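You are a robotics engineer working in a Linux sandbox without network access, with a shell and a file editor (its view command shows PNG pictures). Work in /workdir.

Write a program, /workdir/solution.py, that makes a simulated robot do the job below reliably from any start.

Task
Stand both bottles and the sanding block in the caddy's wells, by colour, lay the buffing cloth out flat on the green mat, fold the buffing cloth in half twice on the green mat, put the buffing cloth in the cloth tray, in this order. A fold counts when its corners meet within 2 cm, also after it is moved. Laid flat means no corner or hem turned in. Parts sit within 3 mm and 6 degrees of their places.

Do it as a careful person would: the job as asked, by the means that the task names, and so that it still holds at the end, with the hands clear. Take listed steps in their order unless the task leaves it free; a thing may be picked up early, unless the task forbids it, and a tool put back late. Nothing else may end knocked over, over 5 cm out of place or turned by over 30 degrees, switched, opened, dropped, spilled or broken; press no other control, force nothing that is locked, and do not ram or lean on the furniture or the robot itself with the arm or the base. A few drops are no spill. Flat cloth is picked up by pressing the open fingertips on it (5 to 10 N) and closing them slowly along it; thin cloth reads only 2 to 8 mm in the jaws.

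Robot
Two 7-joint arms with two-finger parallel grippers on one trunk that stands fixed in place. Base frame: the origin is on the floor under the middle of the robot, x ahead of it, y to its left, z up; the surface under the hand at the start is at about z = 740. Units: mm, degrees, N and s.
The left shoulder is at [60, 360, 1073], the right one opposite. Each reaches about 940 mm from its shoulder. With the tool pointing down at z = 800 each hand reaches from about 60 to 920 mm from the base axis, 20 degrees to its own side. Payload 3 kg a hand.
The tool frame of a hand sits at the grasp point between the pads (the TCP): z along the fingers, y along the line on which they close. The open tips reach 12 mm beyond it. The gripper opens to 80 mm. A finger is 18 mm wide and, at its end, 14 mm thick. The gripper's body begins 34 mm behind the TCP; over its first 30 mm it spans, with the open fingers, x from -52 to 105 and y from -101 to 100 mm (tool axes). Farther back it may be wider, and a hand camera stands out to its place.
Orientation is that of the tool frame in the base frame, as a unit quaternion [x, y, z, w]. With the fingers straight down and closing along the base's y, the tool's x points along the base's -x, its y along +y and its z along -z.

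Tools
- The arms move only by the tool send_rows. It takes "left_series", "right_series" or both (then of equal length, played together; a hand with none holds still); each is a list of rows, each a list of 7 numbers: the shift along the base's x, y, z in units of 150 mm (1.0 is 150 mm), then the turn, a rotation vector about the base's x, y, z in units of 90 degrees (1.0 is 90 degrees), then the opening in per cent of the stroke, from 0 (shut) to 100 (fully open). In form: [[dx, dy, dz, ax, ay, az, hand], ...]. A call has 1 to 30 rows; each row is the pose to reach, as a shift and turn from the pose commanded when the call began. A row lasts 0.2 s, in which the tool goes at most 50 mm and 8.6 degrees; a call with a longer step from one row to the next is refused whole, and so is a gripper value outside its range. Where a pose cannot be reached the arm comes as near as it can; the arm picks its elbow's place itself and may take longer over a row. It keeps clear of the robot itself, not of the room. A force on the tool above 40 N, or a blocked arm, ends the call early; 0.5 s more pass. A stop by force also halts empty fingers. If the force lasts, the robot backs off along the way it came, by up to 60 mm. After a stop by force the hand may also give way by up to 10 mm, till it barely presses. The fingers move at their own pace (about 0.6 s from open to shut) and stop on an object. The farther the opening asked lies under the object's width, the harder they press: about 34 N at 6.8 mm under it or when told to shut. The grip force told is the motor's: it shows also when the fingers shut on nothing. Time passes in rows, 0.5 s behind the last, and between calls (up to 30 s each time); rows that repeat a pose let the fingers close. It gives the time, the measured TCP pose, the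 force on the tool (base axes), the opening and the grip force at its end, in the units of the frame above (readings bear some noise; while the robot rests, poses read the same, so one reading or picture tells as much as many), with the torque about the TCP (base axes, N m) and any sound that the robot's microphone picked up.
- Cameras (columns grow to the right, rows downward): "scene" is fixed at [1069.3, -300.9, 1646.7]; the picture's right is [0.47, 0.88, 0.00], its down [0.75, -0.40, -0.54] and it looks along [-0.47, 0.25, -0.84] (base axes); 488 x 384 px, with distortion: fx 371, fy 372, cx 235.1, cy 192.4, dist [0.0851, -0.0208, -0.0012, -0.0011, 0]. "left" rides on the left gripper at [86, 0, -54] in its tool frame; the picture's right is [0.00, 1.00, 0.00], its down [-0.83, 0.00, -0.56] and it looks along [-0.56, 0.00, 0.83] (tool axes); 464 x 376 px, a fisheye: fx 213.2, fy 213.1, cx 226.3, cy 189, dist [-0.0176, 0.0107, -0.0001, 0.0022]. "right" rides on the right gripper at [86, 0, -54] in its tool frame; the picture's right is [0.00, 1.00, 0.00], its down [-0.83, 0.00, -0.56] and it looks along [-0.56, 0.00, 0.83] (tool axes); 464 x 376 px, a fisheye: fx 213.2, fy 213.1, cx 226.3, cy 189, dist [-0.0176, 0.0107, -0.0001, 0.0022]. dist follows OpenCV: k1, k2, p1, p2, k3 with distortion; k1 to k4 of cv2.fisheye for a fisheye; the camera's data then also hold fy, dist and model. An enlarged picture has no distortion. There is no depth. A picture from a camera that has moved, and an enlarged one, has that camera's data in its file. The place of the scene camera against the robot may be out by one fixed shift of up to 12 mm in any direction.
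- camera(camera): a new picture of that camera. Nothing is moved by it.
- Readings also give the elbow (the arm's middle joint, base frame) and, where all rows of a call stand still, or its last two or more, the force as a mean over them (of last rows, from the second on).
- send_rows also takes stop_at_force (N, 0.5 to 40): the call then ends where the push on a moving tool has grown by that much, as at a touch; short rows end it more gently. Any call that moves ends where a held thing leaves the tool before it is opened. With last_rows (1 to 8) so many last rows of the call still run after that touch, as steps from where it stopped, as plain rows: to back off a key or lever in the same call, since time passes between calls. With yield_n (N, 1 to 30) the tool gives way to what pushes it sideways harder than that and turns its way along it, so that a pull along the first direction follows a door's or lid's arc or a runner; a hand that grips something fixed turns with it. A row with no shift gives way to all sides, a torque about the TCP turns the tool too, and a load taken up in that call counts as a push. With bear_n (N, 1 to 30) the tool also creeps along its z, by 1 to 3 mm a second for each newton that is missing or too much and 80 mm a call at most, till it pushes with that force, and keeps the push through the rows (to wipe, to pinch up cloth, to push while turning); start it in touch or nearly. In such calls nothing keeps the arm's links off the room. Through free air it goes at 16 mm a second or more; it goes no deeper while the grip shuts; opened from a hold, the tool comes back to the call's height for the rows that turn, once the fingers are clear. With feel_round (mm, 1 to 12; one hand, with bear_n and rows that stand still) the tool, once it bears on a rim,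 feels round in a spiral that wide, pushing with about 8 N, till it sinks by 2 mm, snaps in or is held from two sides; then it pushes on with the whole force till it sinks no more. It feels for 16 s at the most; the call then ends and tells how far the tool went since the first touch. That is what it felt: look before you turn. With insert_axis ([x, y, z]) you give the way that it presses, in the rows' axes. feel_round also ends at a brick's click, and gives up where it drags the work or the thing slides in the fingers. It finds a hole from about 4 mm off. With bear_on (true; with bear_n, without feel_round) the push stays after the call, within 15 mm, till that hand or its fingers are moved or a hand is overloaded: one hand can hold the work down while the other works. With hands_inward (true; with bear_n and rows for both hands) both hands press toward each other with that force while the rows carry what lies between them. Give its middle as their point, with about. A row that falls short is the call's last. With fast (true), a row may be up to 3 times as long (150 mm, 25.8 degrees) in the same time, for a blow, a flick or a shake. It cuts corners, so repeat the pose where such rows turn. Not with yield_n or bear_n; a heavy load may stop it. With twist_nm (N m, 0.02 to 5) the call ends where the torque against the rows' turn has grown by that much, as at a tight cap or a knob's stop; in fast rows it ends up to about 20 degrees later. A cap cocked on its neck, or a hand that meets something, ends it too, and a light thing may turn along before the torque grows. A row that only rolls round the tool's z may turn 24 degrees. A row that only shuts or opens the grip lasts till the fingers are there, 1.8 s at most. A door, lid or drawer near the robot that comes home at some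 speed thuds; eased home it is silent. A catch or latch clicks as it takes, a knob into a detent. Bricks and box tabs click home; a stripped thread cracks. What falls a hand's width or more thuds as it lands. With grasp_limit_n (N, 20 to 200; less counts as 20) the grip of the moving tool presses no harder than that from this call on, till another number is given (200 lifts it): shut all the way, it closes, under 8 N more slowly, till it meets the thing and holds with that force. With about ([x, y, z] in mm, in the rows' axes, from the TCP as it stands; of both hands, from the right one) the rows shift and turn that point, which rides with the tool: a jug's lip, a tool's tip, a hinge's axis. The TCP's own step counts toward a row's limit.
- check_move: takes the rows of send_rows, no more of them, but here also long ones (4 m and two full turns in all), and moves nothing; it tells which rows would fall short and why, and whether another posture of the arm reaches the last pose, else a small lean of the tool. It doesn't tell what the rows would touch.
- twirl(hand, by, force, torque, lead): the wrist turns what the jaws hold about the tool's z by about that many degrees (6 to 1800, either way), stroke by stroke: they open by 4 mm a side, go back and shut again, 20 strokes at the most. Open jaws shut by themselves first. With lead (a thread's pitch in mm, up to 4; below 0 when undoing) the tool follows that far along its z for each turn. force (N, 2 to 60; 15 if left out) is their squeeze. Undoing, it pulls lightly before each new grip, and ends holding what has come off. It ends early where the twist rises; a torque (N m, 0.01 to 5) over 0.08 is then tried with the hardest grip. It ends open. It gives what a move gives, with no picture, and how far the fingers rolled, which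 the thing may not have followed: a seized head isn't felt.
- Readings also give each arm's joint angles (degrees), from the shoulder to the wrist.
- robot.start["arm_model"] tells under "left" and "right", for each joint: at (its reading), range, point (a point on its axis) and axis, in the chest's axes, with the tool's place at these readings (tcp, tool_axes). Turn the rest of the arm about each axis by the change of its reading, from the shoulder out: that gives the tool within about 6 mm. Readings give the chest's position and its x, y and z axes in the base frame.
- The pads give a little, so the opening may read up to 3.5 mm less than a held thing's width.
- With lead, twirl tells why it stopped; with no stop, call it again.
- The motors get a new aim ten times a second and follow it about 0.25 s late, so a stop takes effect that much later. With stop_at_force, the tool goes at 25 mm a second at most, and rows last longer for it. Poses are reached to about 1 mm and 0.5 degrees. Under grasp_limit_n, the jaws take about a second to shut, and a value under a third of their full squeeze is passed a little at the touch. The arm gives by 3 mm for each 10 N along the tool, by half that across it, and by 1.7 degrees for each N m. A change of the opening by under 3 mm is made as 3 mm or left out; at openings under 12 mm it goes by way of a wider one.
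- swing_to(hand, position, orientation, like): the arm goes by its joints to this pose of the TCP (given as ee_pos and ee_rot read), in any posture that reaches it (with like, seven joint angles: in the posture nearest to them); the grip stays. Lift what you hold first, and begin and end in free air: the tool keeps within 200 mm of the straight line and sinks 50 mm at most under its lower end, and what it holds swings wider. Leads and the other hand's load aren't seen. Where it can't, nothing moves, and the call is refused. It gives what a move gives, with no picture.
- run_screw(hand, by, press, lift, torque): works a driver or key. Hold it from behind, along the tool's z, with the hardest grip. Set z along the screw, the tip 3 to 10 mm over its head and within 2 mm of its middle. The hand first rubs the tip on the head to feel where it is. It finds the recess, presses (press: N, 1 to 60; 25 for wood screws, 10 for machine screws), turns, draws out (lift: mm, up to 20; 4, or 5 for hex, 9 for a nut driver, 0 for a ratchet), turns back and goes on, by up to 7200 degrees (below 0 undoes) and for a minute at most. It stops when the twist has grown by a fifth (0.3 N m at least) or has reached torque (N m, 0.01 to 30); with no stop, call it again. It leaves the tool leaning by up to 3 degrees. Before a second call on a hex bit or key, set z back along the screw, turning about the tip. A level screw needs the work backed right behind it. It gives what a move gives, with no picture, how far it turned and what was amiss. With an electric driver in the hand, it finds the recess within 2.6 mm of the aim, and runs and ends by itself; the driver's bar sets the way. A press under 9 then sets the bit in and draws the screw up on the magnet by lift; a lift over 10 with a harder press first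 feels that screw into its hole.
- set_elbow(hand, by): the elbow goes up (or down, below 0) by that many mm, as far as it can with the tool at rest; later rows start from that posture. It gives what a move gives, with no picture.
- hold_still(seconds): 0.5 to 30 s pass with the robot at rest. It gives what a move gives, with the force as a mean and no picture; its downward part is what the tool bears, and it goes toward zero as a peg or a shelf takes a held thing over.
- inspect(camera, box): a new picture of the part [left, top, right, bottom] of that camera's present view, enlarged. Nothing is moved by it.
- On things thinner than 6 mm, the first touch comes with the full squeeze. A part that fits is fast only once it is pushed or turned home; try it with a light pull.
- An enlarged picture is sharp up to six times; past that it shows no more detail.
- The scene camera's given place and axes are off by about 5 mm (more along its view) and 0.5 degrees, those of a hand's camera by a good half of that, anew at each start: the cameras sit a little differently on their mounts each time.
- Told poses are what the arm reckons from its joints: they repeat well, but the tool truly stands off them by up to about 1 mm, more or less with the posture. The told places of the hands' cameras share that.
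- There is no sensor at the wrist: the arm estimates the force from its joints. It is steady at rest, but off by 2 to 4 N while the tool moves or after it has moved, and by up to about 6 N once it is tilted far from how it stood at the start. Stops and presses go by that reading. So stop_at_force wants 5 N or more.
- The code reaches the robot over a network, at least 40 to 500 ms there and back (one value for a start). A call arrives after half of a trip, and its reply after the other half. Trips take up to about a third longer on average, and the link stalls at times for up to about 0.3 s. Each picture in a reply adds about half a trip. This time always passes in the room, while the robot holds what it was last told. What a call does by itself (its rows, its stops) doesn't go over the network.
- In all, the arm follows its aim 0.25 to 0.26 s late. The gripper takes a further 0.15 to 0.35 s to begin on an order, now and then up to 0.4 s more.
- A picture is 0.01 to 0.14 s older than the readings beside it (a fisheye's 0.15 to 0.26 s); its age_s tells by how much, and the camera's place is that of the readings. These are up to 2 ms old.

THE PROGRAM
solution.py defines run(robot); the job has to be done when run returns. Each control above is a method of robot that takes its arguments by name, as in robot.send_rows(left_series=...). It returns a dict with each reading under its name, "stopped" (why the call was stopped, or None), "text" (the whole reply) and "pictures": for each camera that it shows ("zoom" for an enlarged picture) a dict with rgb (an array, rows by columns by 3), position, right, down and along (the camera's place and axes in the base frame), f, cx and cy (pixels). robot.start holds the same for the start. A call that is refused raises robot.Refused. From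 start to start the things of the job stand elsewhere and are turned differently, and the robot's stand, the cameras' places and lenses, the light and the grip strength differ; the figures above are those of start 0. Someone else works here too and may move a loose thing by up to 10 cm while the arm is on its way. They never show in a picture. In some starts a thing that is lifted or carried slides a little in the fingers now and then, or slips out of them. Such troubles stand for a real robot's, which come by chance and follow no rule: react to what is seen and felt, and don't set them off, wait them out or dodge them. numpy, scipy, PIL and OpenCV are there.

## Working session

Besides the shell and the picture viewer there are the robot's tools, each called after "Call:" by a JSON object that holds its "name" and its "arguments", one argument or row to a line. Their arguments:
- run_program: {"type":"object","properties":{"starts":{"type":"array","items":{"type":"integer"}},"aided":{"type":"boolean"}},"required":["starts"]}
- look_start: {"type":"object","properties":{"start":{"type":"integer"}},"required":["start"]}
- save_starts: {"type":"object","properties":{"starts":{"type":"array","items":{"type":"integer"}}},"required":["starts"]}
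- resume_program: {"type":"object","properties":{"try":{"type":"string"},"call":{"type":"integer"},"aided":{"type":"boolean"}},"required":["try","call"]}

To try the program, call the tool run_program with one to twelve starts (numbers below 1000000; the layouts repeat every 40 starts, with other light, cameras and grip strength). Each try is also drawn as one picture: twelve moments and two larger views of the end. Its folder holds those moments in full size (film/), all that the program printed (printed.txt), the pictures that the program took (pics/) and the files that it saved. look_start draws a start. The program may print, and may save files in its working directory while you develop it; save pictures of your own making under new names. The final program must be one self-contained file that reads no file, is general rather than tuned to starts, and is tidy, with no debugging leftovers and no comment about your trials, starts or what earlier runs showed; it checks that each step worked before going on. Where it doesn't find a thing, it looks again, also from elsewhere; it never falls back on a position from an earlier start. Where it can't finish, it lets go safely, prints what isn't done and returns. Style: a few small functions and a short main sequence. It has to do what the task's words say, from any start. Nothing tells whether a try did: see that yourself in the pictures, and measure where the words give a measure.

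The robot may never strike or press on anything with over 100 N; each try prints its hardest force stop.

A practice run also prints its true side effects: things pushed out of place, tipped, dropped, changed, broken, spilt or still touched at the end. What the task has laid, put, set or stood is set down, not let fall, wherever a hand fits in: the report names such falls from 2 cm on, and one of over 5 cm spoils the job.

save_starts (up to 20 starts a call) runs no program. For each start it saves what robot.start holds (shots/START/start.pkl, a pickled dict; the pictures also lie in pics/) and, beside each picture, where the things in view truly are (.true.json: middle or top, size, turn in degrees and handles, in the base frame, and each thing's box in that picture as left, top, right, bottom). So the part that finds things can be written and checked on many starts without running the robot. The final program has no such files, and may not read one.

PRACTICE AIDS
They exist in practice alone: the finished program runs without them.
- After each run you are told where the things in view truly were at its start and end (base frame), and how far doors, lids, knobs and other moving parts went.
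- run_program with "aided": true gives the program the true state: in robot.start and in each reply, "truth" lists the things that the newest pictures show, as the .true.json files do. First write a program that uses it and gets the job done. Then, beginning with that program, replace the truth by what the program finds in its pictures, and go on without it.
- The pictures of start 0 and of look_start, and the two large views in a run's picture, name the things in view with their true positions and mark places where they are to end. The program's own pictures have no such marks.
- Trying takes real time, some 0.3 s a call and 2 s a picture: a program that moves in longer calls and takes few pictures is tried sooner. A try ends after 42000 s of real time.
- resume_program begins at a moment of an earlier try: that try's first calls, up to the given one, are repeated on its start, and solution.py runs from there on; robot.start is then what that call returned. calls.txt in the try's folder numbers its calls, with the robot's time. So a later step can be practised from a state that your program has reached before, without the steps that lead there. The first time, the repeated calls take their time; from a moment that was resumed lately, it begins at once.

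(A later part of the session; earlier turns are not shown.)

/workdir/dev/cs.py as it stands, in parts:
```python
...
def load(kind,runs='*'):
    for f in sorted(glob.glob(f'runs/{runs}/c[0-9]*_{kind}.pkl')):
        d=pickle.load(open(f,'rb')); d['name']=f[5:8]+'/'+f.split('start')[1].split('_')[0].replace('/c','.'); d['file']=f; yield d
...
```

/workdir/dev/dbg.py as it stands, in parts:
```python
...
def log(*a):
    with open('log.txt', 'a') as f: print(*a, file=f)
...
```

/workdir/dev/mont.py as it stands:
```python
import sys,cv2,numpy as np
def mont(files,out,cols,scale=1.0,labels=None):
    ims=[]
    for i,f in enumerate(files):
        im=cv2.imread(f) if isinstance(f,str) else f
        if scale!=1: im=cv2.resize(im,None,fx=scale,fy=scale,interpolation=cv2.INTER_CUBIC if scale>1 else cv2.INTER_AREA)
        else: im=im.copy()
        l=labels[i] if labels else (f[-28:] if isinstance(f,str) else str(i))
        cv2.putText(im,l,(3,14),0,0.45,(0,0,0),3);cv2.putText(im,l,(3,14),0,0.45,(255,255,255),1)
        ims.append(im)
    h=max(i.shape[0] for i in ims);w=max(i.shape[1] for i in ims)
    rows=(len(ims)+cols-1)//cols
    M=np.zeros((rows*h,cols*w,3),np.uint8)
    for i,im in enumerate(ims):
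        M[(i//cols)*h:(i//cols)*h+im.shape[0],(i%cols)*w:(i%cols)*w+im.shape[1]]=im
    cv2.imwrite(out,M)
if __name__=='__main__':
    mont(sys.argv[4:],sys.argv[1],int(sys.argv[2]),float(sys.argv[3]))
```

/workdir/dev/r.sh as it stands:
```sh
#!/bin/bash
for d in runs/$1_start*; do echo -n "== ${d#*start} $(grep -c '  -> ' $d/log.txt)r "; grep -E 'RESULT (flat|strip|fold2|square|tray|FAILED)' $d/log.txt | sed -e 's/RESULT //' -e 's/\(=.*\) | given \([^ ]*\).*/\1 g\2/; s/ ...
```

```bash
cd /workdir && for s in 8 11; do echo == $s; grep -v -E '^(p[0-9]|settle)' runs/156_start$s/log.txt | sed -e 's/the force on the tool changed by as much as was asked.*/F/' | cut -c1-130 | head -42; done; cat src/c1_partsee.py
```

```text
== 8
caddy [608.2 381.3 740.  189.4] 0.87 0.79
calibrated [614.1 380.9 740.  189.3] 0.96 [-3.72 -1.32  1.23 -0.09 -0.24  0.03]
   seated? sanding block 0.54 0.44 0.65
   seated? sealant bottle 0.6 0.37 0.65
   seated? polish bottle 0.36 0.28 0.55
close [614.2 380.9 740.  189.5] [614.0, 381.0, 754.0]
   sanding block [570.6 454.3 740.  -23. ] 0.99 False
   sealant bottle [747.4 486.4 740.   -1.5] 0.73 False
   polish bottle [381.9 306.  740.   69.5] 0.89 False
order [('sanding block', 4), ('sealant bottle', 1), ('polish bottle', 8)]
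hover sanding block [ 0.1 -2.   0.  -0.4] 0.99 [571. 454. 777. -23.   0.  -0.  52.]
grip 30.0 39.9 [571.3 452.2 778.2]
carried [21, 21, 21, 21, 21, 21, 49, 49, 49, 49] 30.0
  STOP call 23 stopped in row 9 (left hand): F
seat [0.6 0.3 1. ] [0.0, -1.9, -0.3]
caddy [614.7 381.1 740.  189.4] 0.8 0.73
   seated? sanding block 0.98 0.79 0.87
   seated? sealant bottle 0.58 0.4 0.64
   seated? polish bottle 0.37 0.28 0.56
close [614.  380.6 740.  189.2] [614.0, 381.0, 754.0]
   sealant bottle [748.  486.  740.    9.7] 0.76 False
   polish bottle [382.4 306.  740.   44.7] 0.9 False
order [('sealant bottle', 1), ('polish bottle', 8)]
hover sealant bottle [-1.4 -0.7  0.  27.4] 0.93 [748. 486. 804. -35.   0.  -0.  56.]
grip 30.9 40.0 [746.7 485.9 803.6]
carried [21, 21, 21, 21, 21, 21, 21, 21, 49, 49, 75, 75, 75] 30.9
seat [ 0.1 -0.  -0.5] [-0.2, 1.8, 1.1]
caddy [614.4 381.1 740.  189.3] 0.72 0.71
   seated? sanding block 0.95 0.77 0.83
   seated? sealant bottle 0.89 0.54 0.7
   seated? polish bottle 0.37 0.28 0.56
close [613.9 380.4 740.  189.1] [614.0, 381.0, 754.0]
   polish bottle [382.3 306.2 740.   23.6] 0.9 False
order [('polish bottle', 8)]
hover polish bottle [-0.4 -2.6  0.   2.2] 0.95 [382. 306. 812. -51.  -7.   9.  66.]
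grip 41.1 39.9 [382.  304.1 811.9]
carried [21, 21, 21, 21, 21, 21, 49, 49, 49, 97, 97] 21.4
caddy [614.  380.9 740.  189.3] 0.54 0.57
   seated? sanding block 0.89 0.71 0.76
   seated? sealant bottle 0.49 0.47 0.6
   seated? polish bottle 0.42 0.32 0.75
close [613.9 380.6 740.  189. ] [614.0, 381.0, 754.0]
== 11
caddy [ 762.1 -119.6  740.    -2. ] 0.88 0.76
calibrated [ 757.5 -121.5  740.    -1.8] 0.97 [-0.64  0.01  4.82 -0.    0.35  0.08]
   seated? sanding block 0.53 0.43 0.6
   seated? sealant bottle 0.61 0.41 0.67
   seated? polish bottle 0.47 0.28 0.67
close [ 757.6 -121.5  740.    -1.8] [759.0, -122.0, 754.0]
   sanding block [ 853.8 -230.9  740.   100.3] 0.96 False
   sealant bottle [466.6 -95.3 740.  -43.6] 0.78 False
   polish bottle [ 936.2 -282.6  740.    37.7] 0.84 False
order [('sanding block', 103), ('polish bottle', 18), ('sealant bottle', 6)]
hover sanding block [ 1.4 -0.6  0.   1.3] 0.95 [ 854. -231.  777.   10.   12.    2.   72.]
grip 49.9 45.1 [ 854.8 -231.9  777.5]
carried [21, 21, 21, 21, 21, 21, 21, 21, 21, 49, 49, 49, 49] 49.9
seat [0.5 0.  0.7] [-1.5, -1.0, 5.4]
caddy [ 757.4 -120.8  740.    -2.1] 0.77 0.73
   seated? sanding block 0.97 0.8 0.87
   seated? sealant bottle 0.62 0.38 0.68
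   seated? polish bottle 0.47 0.27 0.67
close [ 757.4 -121.2  740.    -2.1] [759.0, -122.0, 754.0]
   sealant bottle [466.4 -95.2 740.  -12.6] 0.82 False
   polish bottle [ 936.6 -281.6  740.   -20.5] 0.88 False
order [('polish bottle', 18), ('sealant bottle', 6)]
hover polish bottle [-0.3 -1.5  0.   1.6] 0.74 [ 937. -282.  812.   10.   36.    6.   66.]
grip 41.2 45.2 [ 935.7 -283.3  812. ]
carried [21, 21, 21, 21, 21, 21, 21, 49, 49, 49, 49, 49] 41.2
seat [ 0.5 -0.2  0.8] [-1.6, -0.8, 4.2]
caddy [ 757.1 -121.2  740.    -2.2] 0.73 0.64
   seated? sanding block 0.96 0.79 0.87
   seated? sealant bottle 0.62 0.37 0.67
   seated? polish bottle 0.85 0.55 0.58
close [ 757.8 -121.1  740.    -1.9] [759.0, -122.0, 754.0]
   sealant bottle [466.  -95.4 740.  -13.5] 0.79 False
order [('sealant bottle', 6)]
hover sealant bottle [ 2.1  1.2  0.  47.6] 0.93 [466. -95. 804. 122.  -6.  10.  56.]
grip 31.6 45.3 [467.6 -94.2 803.9]
  STOP call 50 stopped in row 23 (right hand): the held thing left the tool; the commanded pose is now the measured one
carried [21, 21, 21, 21, 21, 21, 21, 21, 45, 45, 45, 21, 21, 21, 21, 21, 21, 49, 49, 105, 105, 105] 0.0
caddy [ 757.5 -121.   740.    -2.3] 0.75 0.67
   seated? sanding block 0.97 0.8 0.88
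   seated? sealant bottle 0.62 0.37 0.67
   seated? polish bottle 0.85 0.56 0.58
close [ 757.7 -121.3  740.    -1.9] [759.0, -122.0, 754.0]


# ---------------------------------------------------------------- seeing the caddy and its parts

WELL_FLOOR, WELL_RIM = BENCH + 8, BENCH + 28
PLATE = box_body(190, 72, 0, 8)
ELBOW_IN = 40           # the elbow is swung toward the mat, away from what stands beyond the caddy


class Shape:
    """One way in which a part can rest: its coloured body, and its convex pieces with 1 for the coloured ones.
    A fallen part has its top toward its own x."""

    def __init__(self, body, pieces=None, fallen=False):
        self.body, self.pieces, self.fallen = body, pieces or [(body, 1)], fallen
        self.size, self.top = np.ptp(body, axis=0), max(p[:, 2].max() for p, _ in self.pieces)
        self.round = len(body) > 8 and not fallen
        if len(body) > 8:
            self.skin = np.vstack([p[1::4] for p, _ in self.pieces] + [body[::6]])
        else:
            self.skin = np.array([(2 * a + b) / 3 for a in body[1::2] for b in body[1::2]])


class Part:
    """A thing for the caddy, with its well's place along the caddy and that well's sleeve."""

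    def __init__(self, name, colour, shapes, well, sleeve):
        self.name, self.colour, self.shapes, self.well = name, colour, shapes, well
        self.sleeve = sleeve + [well, 0, 0]
        self.shape, self.place, self.dropped = shapes[0], None, False

    def seat(self, caddy):
        return np.array([*(caddy[:2] + self.well * way(caddy[3])), WELL_FLOOR, caddy[3]])


def bottle(name, colour, width, label, shoulder, well):
    def lying(points):
        return points[:, ::-1] + [-shoulder / 2, 0, width / 2]

    body = round_body(width, 1, shoulder)
    pieces = [(round_body(width, 0, 31), 1), (round_body(width, 31, label), 0),
              (round_body(width, label, shoulder), 1), (round_body(22, shoulder + 8, shoulder + 24), 0)]
    shapes = [Shape(body, pieces), Shape(lying(body), [(lying(p), c) for p, c in pieces], True)]
    return Part(name, colour, shapes, well, round_body(width + 9.8, 8, 28))


def make_parts():
    block = [Shape(box_body(49.5, 29.5, 0, 46)), Shape(box_body(46, 49.5, 0, 30), fallen=True)]
    return [Part('sanding block', 'yellow', block, -58, box_body(59, 39, 8, 28)),
            bottle('sealant bottle', 'red', 34, 59, 68, 4), bottle('polish bottle', 'green', 44, 64, 76, 62)]


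def likeness(cam, mask, pieces):
    """How well a colour's mask agrees with pieces that are put in their places, from 0 to 1."""
    drawn, near = np.zeros((2, *mask.shape), np.uint8)
    for distance, points, shade in sorted(((norm(p.mean(0) - cam['position']), p, c) for p, c in pieces),
                                          key=lambda e: -e[0]):
        hull = cv2.convexHull(np.clip(project(cam, points), -999, 999).round().astype(np.int32))
        cv2.fillConvexPoly(drawn, hull, shade)
        cv2.polylines(cv2.fillConvexPoly(near, hull, 1), [hull], True, 1, int(12 * cam['f'] / distance) + 1)
    seen = mask & near
    cross = cv2.getStructuringElement(cv2.MORPH_CROSS, (3, 3))
    return float(np.prod([(a & cv2.dilate(b, cross)).sum() / max(a.sum(), 1) for a, b in ((seen, drawn), (drawn, seen))]))


def peaks(image, apart, least):
    """The cells of an image's local maxima, the highest first."""
    cells = zip(*np.nonzero((image == ndimage.maximum_filter(image, apart)) & (image > least)))
    return sorted(cells, key=lambda cell: -image[cell])


def fit_part(cam, mask, shape, guess):
    """The likeness and the place of a part's shape, fitted from a guess."""
    place = fit([(cam, mask, shape.body)], guess, (16, 10, 6, 3))[0]
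    return likeness(cam, mask, [(put(p, place), c) for p, c in shape.pieces]), place


def spot_part(cam, part, caddy):
    """Notes where and how a part rests on the bench. Tells whether it was found."""
    mask = colour_mask(cam['rgb'], part.colour)
    plan = Plan(cam, caddy, 450, BENCH + 0.6 * part.shapes[0].size[2], 2.0)
    patches = ndimage.binary_fill_holes(colour_mask(plan.rgb, part.colour) & plan.seen).astype(np.uint8)
    patches &= 1 - cv2.dilate(cv2.erode(patches, np.ones((35, 35))), np.ones((55, 55)))
    patches = ndimage.binary_opening(patches).astype(np.float32)
    blobs = cv2.GaussianBlur(patches, (0, 0), 9) - cv2.GaussianBlur(patches, (0, 0), 20)
    spots = plan.place([cell[::-1] for cell in peaks(blobs, 15, 0.05)])
    best = 0.5
    for shape in part.shapes:
        if best > 0.6 and not part.dropped:
            break
        turns = (0,) if shape.round else range(0, 360 if len(shape.pieces) > 1 else 180, 45)
        foot = shape.pieces[0][0][:, 0].mean()
        for xy, turn in itertools.product(sorted(spots, key=lambda s: norm(s - caddy[:2]))[:6], turns):
            score, place = fit_part(cam, mask, shape, [*(xy - foot * way(turn)), BENCH, turn])
            score -= max(0, norm(place[:2] - caddy[:2]) - 280) / 700
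            if score > best and norm(place[:2] - part.seat(caddy)[:2]) > 35:
                best, part.shape, part.place = score, shape, place
    log('  ', part.name, part.place is not None and part.place.round(1), round(best, 2), part.shape.fallen)
    return best > 0.5


def spot_clutter(cam, caddy, mat):
    """Points over the large dark things beyond the caddy, and a fence before the rest of the bench."""
    plan = Plan(cam, caddy, 480, BENCH, 4.0)
    dark = ndimage.binary_closing(colour_mask(plan.rgb, 'dark') & plan.seen, iterations=2)
    dark = ndimage.binary_dilation(ndimage.binary_opening(dark, iterations=5), iterations=12, mask=dark)
    dark = ndimage.binary_dilation(dark, iterations=2)
    border = plan.points[(dark & ~ndimage.binary_erosion(dark)).ravel()][::3]
    beyond = mat.axes[1] * np.sign(mat.local(caddy[:2])[1])
    border = border[(border[:, :2] - caddy[:2]) @ beyond > 150]
    fence = [[*(caddy[:2] + u * mat.axes[0] + 305 * beyond), z] for u in range(-480, 481, 40) for z in (900, 1000, 1100)]
    return np.vstack([border + [0, 0, z] for z in (40, 85, 130)] + [fence])


def caddy_views(cams, parts):
    bodies = [('dark', PLATE)] + [(p.colour, p.sleeve) for p in parts]
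    return [(cam, colour_mask(cam['rgb'], colour), body) for cam in cams for colour, body in bodies]


def spot_caddy(cam, parts, around):
    """The place of the dark plate that bears the coloured wells, or None."""
    plan = Plan(cam, around, 280, WELL_FLOOR, 3.0)
    cover = plan.seen * np.maximum(colour_mask(plan.rgb, 'dark'),
                                   0.6 * np.max([colour_mask(plan.rgb, p.colour) for p in parts], 0))
    cells = np.stack(np.mgrid[-40:41, -40:41][::-1], -1) * plan.grain
    scores = []
    for turn in range(0, 180, 6):
        inset = Rect((0, 0), turn, np.ptp(PLATE, axis=0)[:2]).inset(cells)
        plate, margin = inset > 0, (inset < -4) & (inset > -20)
        scores.append(cv2.filter2D(cover, -1, plate / plate.sum() - margin / margin.sum()))
    guesses = [[*plan.place(cell[::-1])[0], BENCH, 6 * np.argmax([s[cell] for s in scores]) + flip]
               for cell in peaks(np.max(scores, 0), 41, 0)[:4] for flip in (0, 180)]
    views = caddy_views([cam], parts)
    place, share, _ = max((fit(views, guess) for guess in guesses), key=lambda f: f[1], default=(None, 0, None))
    log('caddy', place.round(1), round(share, 2), np.max(scores).round(2))
    return place if share > 0.25 else None


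def look_over_parts(rig, hand, centre, attempt):
    """A wide picture of the bench round a point; each attempt takes it from another place."""
    out = outward(hand, centre)
    target = centre + (20, 90, -70)[attempt % 3] * out + (0, 60, -60)[attempt % 3] * left_of(out)
    rig.move({hand: [changed(rig.aim[hand], z=max(rig.aim[hand][2], 1050)),
                     view_pose([*target, BENCH], 530, heading(out))]}, hold=1)
    rig.settle(hand, ELBOW_IN)
    return picture(rig, hand, put(box_body(620, 520, 0, 0), [*centre, BENCH, heading(out)]) if attempt < 3 else None)


def look_closely(rig, hand, place, body, turn=0, lean=0, distance=280):
    out = outward(hand, place)
    q = view_pose([*place[:2], WELL_RIM], distance, heading(out) - SIDE[hand] * turn, lean * out)
    rig.move({hand: [q]}, hold=2)
    return picture(rig, hand, put(body, place))


def calibrate(rig, hand, parts, caddy):
    """Views the empty caddy from three sides, which tells how the camera sits on the hand."""
    cams = [look_closely(rig, hand, caddy, box_body(220, 100, 0, 30), *view)
            for view in ((150, 28, 260), (80, 10, 220), (0, 0, 280))]
    place, share, mount = fit(caddy_views(cams, parts), caddy, (12, 6, 3, 2), with_mount=True)
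    log('calibrated', place.round(1), round(share, 2), mount.round(2))
    if share > 0.6:
        rig.mount[hand] += mount
    return share > 0.6


def check_caddy(rig, hand, parts, caddy):
    """A close look at the caddy. Returns its exact place and the parts that are not in their wells."""
    def seated(part):
        mask, sleeve = colour_mask(cam['rgb'], part.colour), [(put(part.sleeve, caddy), 1)]
        home, perched = (likeness(cam, mask, sleeve + [(put(p + [0, 0, z], part.seat(caddy)), c)
                                                       for p, c in part.shapes[0].pieces]) for z in (0, 20))
        log('   seated?', part.name, round(home, 2), round(perched, 2), round(likeness(cam, mask, sleeve), 2))
        return home > max(0.5, perched - 0.05, likeness(cam, mask, sleeve))

    cam = look_closely(rig, hand, caddy, box_body(220, 100, 0, 100), 70, 10)
    dbg_pic(rig, 'close')
    caddy = fit(caddy_views([cam], parts), caddy)[0]
    loose = [p for p in parts if not seated(p)]
    caddy = fit(caddy_views([cam], loose), caddy, (4, 2))[0]
    log('close', caddy.round(1), rig.robot.T.get('polishing caddy', {}).get('centre'))
    for part in set(parts) - set(loose):
        part.shape, part.place = part.shapes[0], part.seat(caddy)
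    return caddy, loose


def find_block_top(rig, hand, part):
    """Looks round a block that has fallen for the face with the lettering, which is its top."""
    out = heading(outward(hand, part.place))
    first = wrap(SIDE[hand] * (out - part.place[3]) + 45 + 45, 90) - 45
    cams = [look_closely(rig, hand, part.place, box_body(80, 80, 0, 50), turn, 0, 190) for turn in (first, first + 180)]
    dbg_pic(rig, 'blocktop')
    views = [(cam, colour_mask(cam['rgb'], part.colour)) for cam in cams]
    on_end = Shape(box_body(46, 29.5, 0, 49.5), fallen=True)
    (place, _, _), shape = max(((fit([(*v, s.body) for v in views], part.place + [0, 0, 0, turn]), s)
                                for s in part.shapes + [on_end] for turn in (0, 90)), key=lambda f: f[0][1])
    grid = np.stack(np.mgrid[-0.35:0.35:30j, -0.35:0.35:30j], -1).reshape(-1, 2)
    ink = {}
    for axis, sign, turn in ((2, 1, None), (0, 1, 0), (1, 1, 90), (0, -1, 180), (1, -1, 270)):
        face = put((np.insert(grid, axis, sign / 2, 1) + [0, 0, 0.5]) * shape.size, place)
        normal = face.mean(0) - put(shape.body, place).mean(0)
        cam = max(cams, key=lambda c: unit(c['position'] - face.mean(0)) @ normal)
        shade = ndimage.map_coordinates(cam['rgb'][..., 0].astype(float), project(cam, face).T[::-1], order=1)
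        ink[turn] = np.mean(shade < 0.62 * np.median(shade))
    turn = max(ink, key=ink.get)
    log('ink', {k: round(float(v), 3) for k, v in ink.items()}, shape.size, place.round())
    if ink[turn] < 0.02:
        part.shape, part.place = Shape(shape.body, fallen=True), place
    elif turn is None:
        part.shape, part.place = part.shapes[0], place
    else:
        part.shape, part.place = on_end if shape.top > 40 else shape, place + [0, 0, 0, turn]
```

```bash
cd /workdir && python3 - <<'E'
import glob,re
n=0
for f in sorted(glob.glob('runs/*/log.txt')):
    L=open(f).read().split('\n')
    if not any(l.startswith('carried') for l in L): continue
    n+=1; name=''
    for i,l in enumerate(L):
        if l.startswith('hover'): name=l.split()[1]
        if l.startswith('grip '): g=float(l.split()[1])
        if l.startswith('carried'):
            o=float(l.split()[-1]); nx=[x for x in L[i+1:i+4] if x.startswith('seat ')]
            z=float(re.findall(r'-?\d+\.\d*',nx[0])[2]) if nx else None
            if abs(o-g)>3 or z is None or z>4: print(f[5:-8],name,g,o,z,re.findall(r'row \d+',L[i-1]),l[8:][-50:])
print(n)
E
sed -n 60,186p src/b_see.py
```

```text
class Plan:
    """A picture laid onto a level plane: a square map round a point."""

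    def __init__(self, cam, centre, half, z, grain=1.0):
        self.cam, self.grain, self.origin = cam, grain, np.asarray(centre[:2], float) - half
        steps = np.arange(0, 2 * half, grain)
        self.x, self.y = np.meshgrid(self.origin[0] + steps, self.origin[1] + steps)
        self.points = np.stack([self.x.ravel(), self.y.ravel(), np.full(self.x.size, z)], 1)
        uv = project(cam, self.points).astype(np.float32).reshape(*self.x.shape, 2)
        height, width = cam['rgb'].shape[:2]
        self.seen = (uv[..., 0] >= 0) & (uv[..., 0] <= width - 1) & (uv[..., 1] >= 0) & (uv[..., 1] <= height - 1)
        self.rgb = cv2.remap(cam['rgb'], uv, None, cv2.INTER_LINEAR)

    def place(self, pixels):
        return self.origin + np.asarray(pixels, float).reshape(-1, 2) * self.grain

    def sample(self, image, xy):
        return ndimage.map_coordinates(image, ((np.atleast_2d(xy) - self.origin) / self.grain).T[::-1],
                                       order=1, mode='nearest')


# ---------------------------------------------------------------- finding rigid things

def box_body(length, width, low, high):
    return np.array([[a * length / 2, b * width / 2, z] for a in (-1, 1) for b in (-1, 1) for z in (low, high)])


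def round_body(diameter, low, high):
    return np.array([[*way(a) * diameter / 2, z] for a in range(0, 360, 10) for z in (low, high)])


def put(body, place):
    """A body's points at a place: x, y, z and the turn about the vertical."""
    c, s = way(place[3])
    return body @ np.array([[c, s, 0], [-s, c, 0], [0, 0, 1]]) + place[:3]


def colour_mask(rgb, colour):
    hue, sat, val = hsv(cv2.GaussianBlur(rgb, (0, 0), 0.6))
    if colour == 'dark':
        return (val < 0.16) | ((val < 0.68) & (sat < np.maximum(0.2, 0.75 - 1.2 * val)))
    if colour == 'yellow':      # pale in the light, a deep brown in the shade
        return (hue > np.minimum(16 + 28 * val, 33)) & (hue < 70) & (sat > np.clip(1.5 - hue / 50, 0.35, 0.72)) & (val > 0.1)
    middle, spread, least = {'green': (135, 45, 0.25), 'blue': (215, 25, 0.3), 'red': (354, 17, 0.45)}[colour]
    return (np.abs(wrap(hue - middle)) < spread) & (sat > least) & (val > 0.08)


def find_edges(cam, mask, body, place, reach, count=64):
    """Follows a convex body's silhouette and finds the border of its colour within reach (mm) of it.
    Returns the body's points, and for each the line in the picture that it should fall on, scaled to mm."""
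    uv = project(cam, put(body, place))
    hull = cv2.convexHull(uv.astype(np.float32), returnPoints=False)[:, 0]
    hull = np.r_[hull, hull[0]]
    sides = np.diff(uv[hull], axis=0)
    run = np.r_[0, np.cumsum(np.linalg.norm(sides, axis=1))]
    marks = (np.arange(count) + 0.5) * run[-1] / count
    own = np.stack([np.interp(marks, run, c) for c in body[hull].T], 1)
    normal = sides[np.searchsorted(run, marks) - 1][:, ::-1] * [1, -1]
    normal /= np.linalg.norm(normal, axis=1, keepdims=True)
    scale = norm(put(body, place).mean(0) - cam['position']) / cam['f']
    steps = np.arange(-reach / scale - 2, reach / scale + 2, 0.5)
    between = steps[:-1] + 0.25
    start = project(cam, put(own, place))
    lines = (start[:, None] + steps[:, None] * normal[:, None]).astype(np.float32)
    inside = cv2.remap(mask.astype(np.float32), lines, None, cv2.INTER_LINEAR, borderMode=cv2.BORDER_REPLICATE) > 0.5
    border = inside[:, :-1] & ~inside[:, 1:] & (np.abs(between) <= reach / scale)
    nearest = between[np.where(border, np.abs(between), np.inf).argmin(1)]
    shades = cv2.remap(cam['rgb'].astype(np.float32), lines, None, cv2.INTER_LINEAR)
    weight = ((np.diff(shades, axis=1) ** 2).sum(2) + 1e-6) * (np.abs(between - nearest[:, None]) <= 1.5)
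    offset = (normal * start).sum(1) + weight @ between / weight.sum(1)
    found = border.any(1)
    return own[found], scale * normal[found], scale * offset[found]


def fit(views, place, reaches=(12, 6, 3), with_mount=False):
    """Fits bodies that share one place to pictures, if asked together with the camera's mount.
    views: (camera, mask, body). Returns the place, the share of the silhouettes found there, and the mount."""
    views = [(cam, ndimage.binary_fill_holes(mask), body) for cam, mask, body in views]
    trust = np.array([1e-3, 1e-3, 1e-2, 0.5, 0.5, 0.5, 5, 5, 5])[:9 if with_mount else 3]

    def unpack(x):
        cams = [remounted(cam, x[3:]) if with_mount else cam for cam, _, _ in views]
        return np.asarray(place, float) + [x[0], x[1], 0, x[2]], cams

    def misfit(x):
        at, cams = unpack(x)
        return np.concatenate([(project(cam, put(own, at)) * normal).sum(1) - offset
                               for cam, (own, normal, offset) in zip(cams, edges)])

    x = np.zeros(len(trust))
    for reach in reaches:
        at, cams = unpack(x)
        edges = [find_edges(cam, mask, body, at, reach) for cam, (_, mask, body) in zip(cams, views)]
        x = optimize.least_squares(lambda x: np.r_[trust * x, np.arctan(misfit(x) * 2 / reach) * reach / 2],
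                                   x, max_nfev=20).x
    at, cams = unpack(x)
    tolerance = max(1.5, 1.3 * norm(at[:3] - cams[0]['position']) / cams[0]['f'])
    return at, (np.abs(misfit(x)) < tolerance).sum() / (64 * len(views)), x[3:]


def find_sheet(cams, colour, size, z):
    """A rectangular patch of one colour and about this size, from the camera that is nearest to it."""
    found = []
    for cam in cams:
        plan = Plan(cam, (680, 0), 800, z, 2.5)
        mask = ndimage.binary_opening(colour_mask(plan.rgb, colour), iterations=3)
        for contour in cv2.findContours(mask.astype(np.uint8), cv2.RETR_EXTERNAL, cv2.CHAIN_APPROX_SIMPLE)[0]:
            points = plan.place(contour).astype(np.float32)
            centre, sides, angle = cv2.minAreaRect(points)
            if max(abs(s / size - 1) for s in sides) < 0.14 and cv2.contourArea(points) > 0.6 * size ** 2:
                found.append((norm(centre - cam['position'][:2]), Rect(centre, angle, sides)))
    return min(found, key=lambda f: f[0])[1] if found else None


def survey(rig, last_tray=None):
    """Finds the mat and the tray from high above. A tray that the cloth hides is taken to stand where it was last seen."""
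    mat = tray = None
    for x, y in ((520, 330), (610, 240), (450, 390)):
        rig.move({h: [changed(rig.aim[h], z=CLEAR), pose((x, SIDE[h] * y), CLEAR)] for h in HANDS}, hold=1)
        cams = [picture(rig, h) for h in HANDS]
        mat = mat or find_sheet(cams, 'green', 380, MAT)
        tray = tray or find_sheet(cams, 'blue', TRAY_SIZE, TRAY_RIM - 6)
        if last_tray or (mat and tray):
            return mat, tray or last_tray
    raise Failed('the tray was not found' if mat else 'the mat was not found')Traceback (most recent call last):
  File "<stdin>", line 11, in <module>
ValueError: could not convert string to float: '-0.2]'
```

```bash
cd /workdir && cat > dev/slips.py <<'E'
import glob,re,sys
n=0
for f in sorted(glob.glob(f'runs/{sys.argv[1] if len(sys.argv)>1 else ""}*/log.txt')):
    L=open(f).read().split('\n')
    if not any(l.startswith('carried [') and not l.endswith(']') for l in L): continue
    n+=1; name=''
    for i,l in enumerate(L):
        if l.startswith('hover'): name=l.split()[1]
        if l.startswith('grip '): g=float(l.split()[1])
        if l.startswith('carried') and not l.endswith(']'):
            o=float(l.split()[-1]); nx=[x for x in L[i+1:i+4] if x.startswith('seat ')]
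            z=float(re.findall(r'-?\d+\.\d*',nx[0])[2]) if nx else None
            if abs(o-g)>3 or z is None or z>4: print(f[5:-8],name,g,o,z,re.findall(r'row \d+',L[i-1]),l[8:][-40:])
print(n)
E
python3 dev/slips.py; python3 - <<'E'
import sys,pickle,glob,cv2
sys.path.insert(0,'/workdir/dev')
from mont import mont
ims=[];L=[]
for r in ('156_start8','156_start11','153_start12','153_start5','152_start43'):
    for k in ('close','wide'):
        f=sorted(glob.glob(f'runs/{r}/p*_{k}.pkl'))[-1 if k=='close' else -7 if r[:3]=='156' or r[-2:]=='12' else -1]; cam,T,_,_=pickle.load(open(f,'rb'))
        im=cam['rgb'][:,:,::-1]; ims.append(cv2.resize(im,(380,330))); L.append(f[5:-4])
    print(r,{k:(v.get('centre'),v.get('yaw')) for k,v in T.items() if 'bottle' in k or 'block' in k})
print(T['sealant bottle'])
mont(ims[::2]+ims[1::2],'dev/m1.png',5,1,L[::2]+L[1::2])
E
```

```text
014_start10 sealant 32.1 32.1 15.9 [] 14, 14, 14, 14, 42, 42, 42, 42, 42] 32.1
014_start10 sanding 30.0 30.0 16.0 [] 14, 14, 14, 14, 14, 42, 42, 42, 42] 30.0
014_start11 sealant 31.6 0.0 None ['row 7']  14, 14, 14, 14, 42, 42, 98, 98, 98] 0.0
014_start54 sealant 31.3 30.4 32.2 [] 14, 14, 42, 42, 42, 42, 42, 98, 98] 30.4
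123_start13 sanding 30.1 28.8 36.3 [] 21, 21, 21, 21, 49, 49, 49, 49, 49] 28.8
123_start13 sealant 31.6 0.0 None ['row 4'] , 21, 21, 21, 49, 49, 105, 105, 105] 0.0
123_start6 polish 41.8 20.9 None ['row 5'] 21, 21, 21, 21, 49, 49, 49, 97, 97] 20.9
123_start7 sealant 31.9 0.0 None ['row 5'] , 21, 21, 21, 49, 49, 105, 105, 105] 0.0
123_start9 sanding 30.0 0.0 None ['row 11']  21, 21, 21, 21, 21, 49, 49, 49, 49] 0.0
152_start43 sealant 32.2 21.3 None [] 67, 67, 67, 67, 67, 49, 49, 49, 49] 21.3
152_start43 sanding 30.1 0.0 None ['row 5']  49, 49, 49, 49, 49, 49, 49, 49, 49] 0.0
152_start43 sanding 30.1 0.0 None ['row 7']  21, 49, 49, 49, 49, 49, 49, 49, 49] 0.0
152_start45 sealant 31.9 0.0 None ['row 14']  21, 21, 21, 21, 49, 49, 75, 75, 75] 0.0
152_start47 polish 41.9 0.0 None ['row 4']  21, 21, 21, 21, 49, 49, 49, 49, 49] 0.0
152_start49 polish 41.2 0.0 None ['row 5'] [21, 49, 49, 49, 49, 49, 49] 0.0
152_start49 sealant 32.0 0.0 None ['row 13']  21, 21, 21, 21, 49, 49, 75, 75, 75] 0.0
153_start0 sanding 30.0 0.0 None ['row 4']  21, 21, 21, 21, 21, 49, 49, 49, 49] 0.0
153_start0 sanding 30.0 30.0 16.8 [] 21, 21, 21, 21, 21, 49, 49, 49, 49] 30.0
153_start12 sealant 32.5 21.2 None [] [21, 21, 49, 49, 75, 75, 75, 75] 21.2
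153_start16 polish 41.9 0.0 None ['row 4'] [21, 21, 49, 49, 49, 49, 97, 97] 0.0
153_start5 sanding 30.0 0.0 None ['row 9'] [21, 21, 21, 21, 49, 49, 49, 49] 0.0
153_start9 polish 41.0 9.8 None ['row 6'] [21, 49, 49, 49, 49, 49, 49] 9.8
153_start9 sanding 30.0 30.0 17.4 [] 21, 21, 21, 21, 21, 49, 49, 49, 49] 30.0
156_start11 sealant 31.6 0.0 None ['row 23'] , 21, 21, 21, 49, 49, 105, 105, 105] 0.0
156_start11 sealant 31.6 20.9 None [] 21, 49, 49, 49, 105, 105, 105, 105] 20.9
156_start8 polish 41.1 21.4 None [] 21, 21, 21, 21, 49, 49, 49, 97, 97] 21.4
156_start9 polish 40.8 20.5 None ['row 4'] [21, 49, 49, 49, 49, 49, 49] 20.5
53
156_start8 {'polish bottle': ([576.0, 361.0, 802.0], 51.0), 'sealant bottle': ([614.0, 383.0, 796.0], 55.0), 'sanding block': ([671.0, 391.0, 771.0], 9.0)}
156_start11 {'polish bottle': ([823.0, -124.0, 799.0], 22.0), 'sealant bottle': ([778.0, -126.0, 803.0], -41.0), 'sanding block': ([701.0, -119.0, 771.0], -2.0)}
153_start12 {'polish bottle': ([538.0, 268.0, 798.0], -99.0), 'sealant bottle': ([608.0, 262.0, 802.0], 4.0), 'sanding block': ([659.0, 272.0, 771.0], 2.0)}
153_start5 {'polish bottle': ([797.0, -230.0, 798.0], -73.0), 'sealant bottle': ([740.0, -225.0, 794.0], -37.0), 'sanding block': ([842.0, -459.0, 765.0], -46.0)}
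152_start43 {'polish bottle': ([798.0, -281.0, 798.0], 160.0), 'sealant bottle': ([715.0, -337.0, 768.0], -81.0), 'sanding block': ([679.0, -286.0, 771.0], -177.0)}
{'name': 'sealant bottle', 'centre': [715.0, -337.0, 768.0], 'size': [34.0, 34.0, 92.0], 'yaw': -81.0, 'tilt': 74, 'foot_top_z': [737.0, 800.0]}
```

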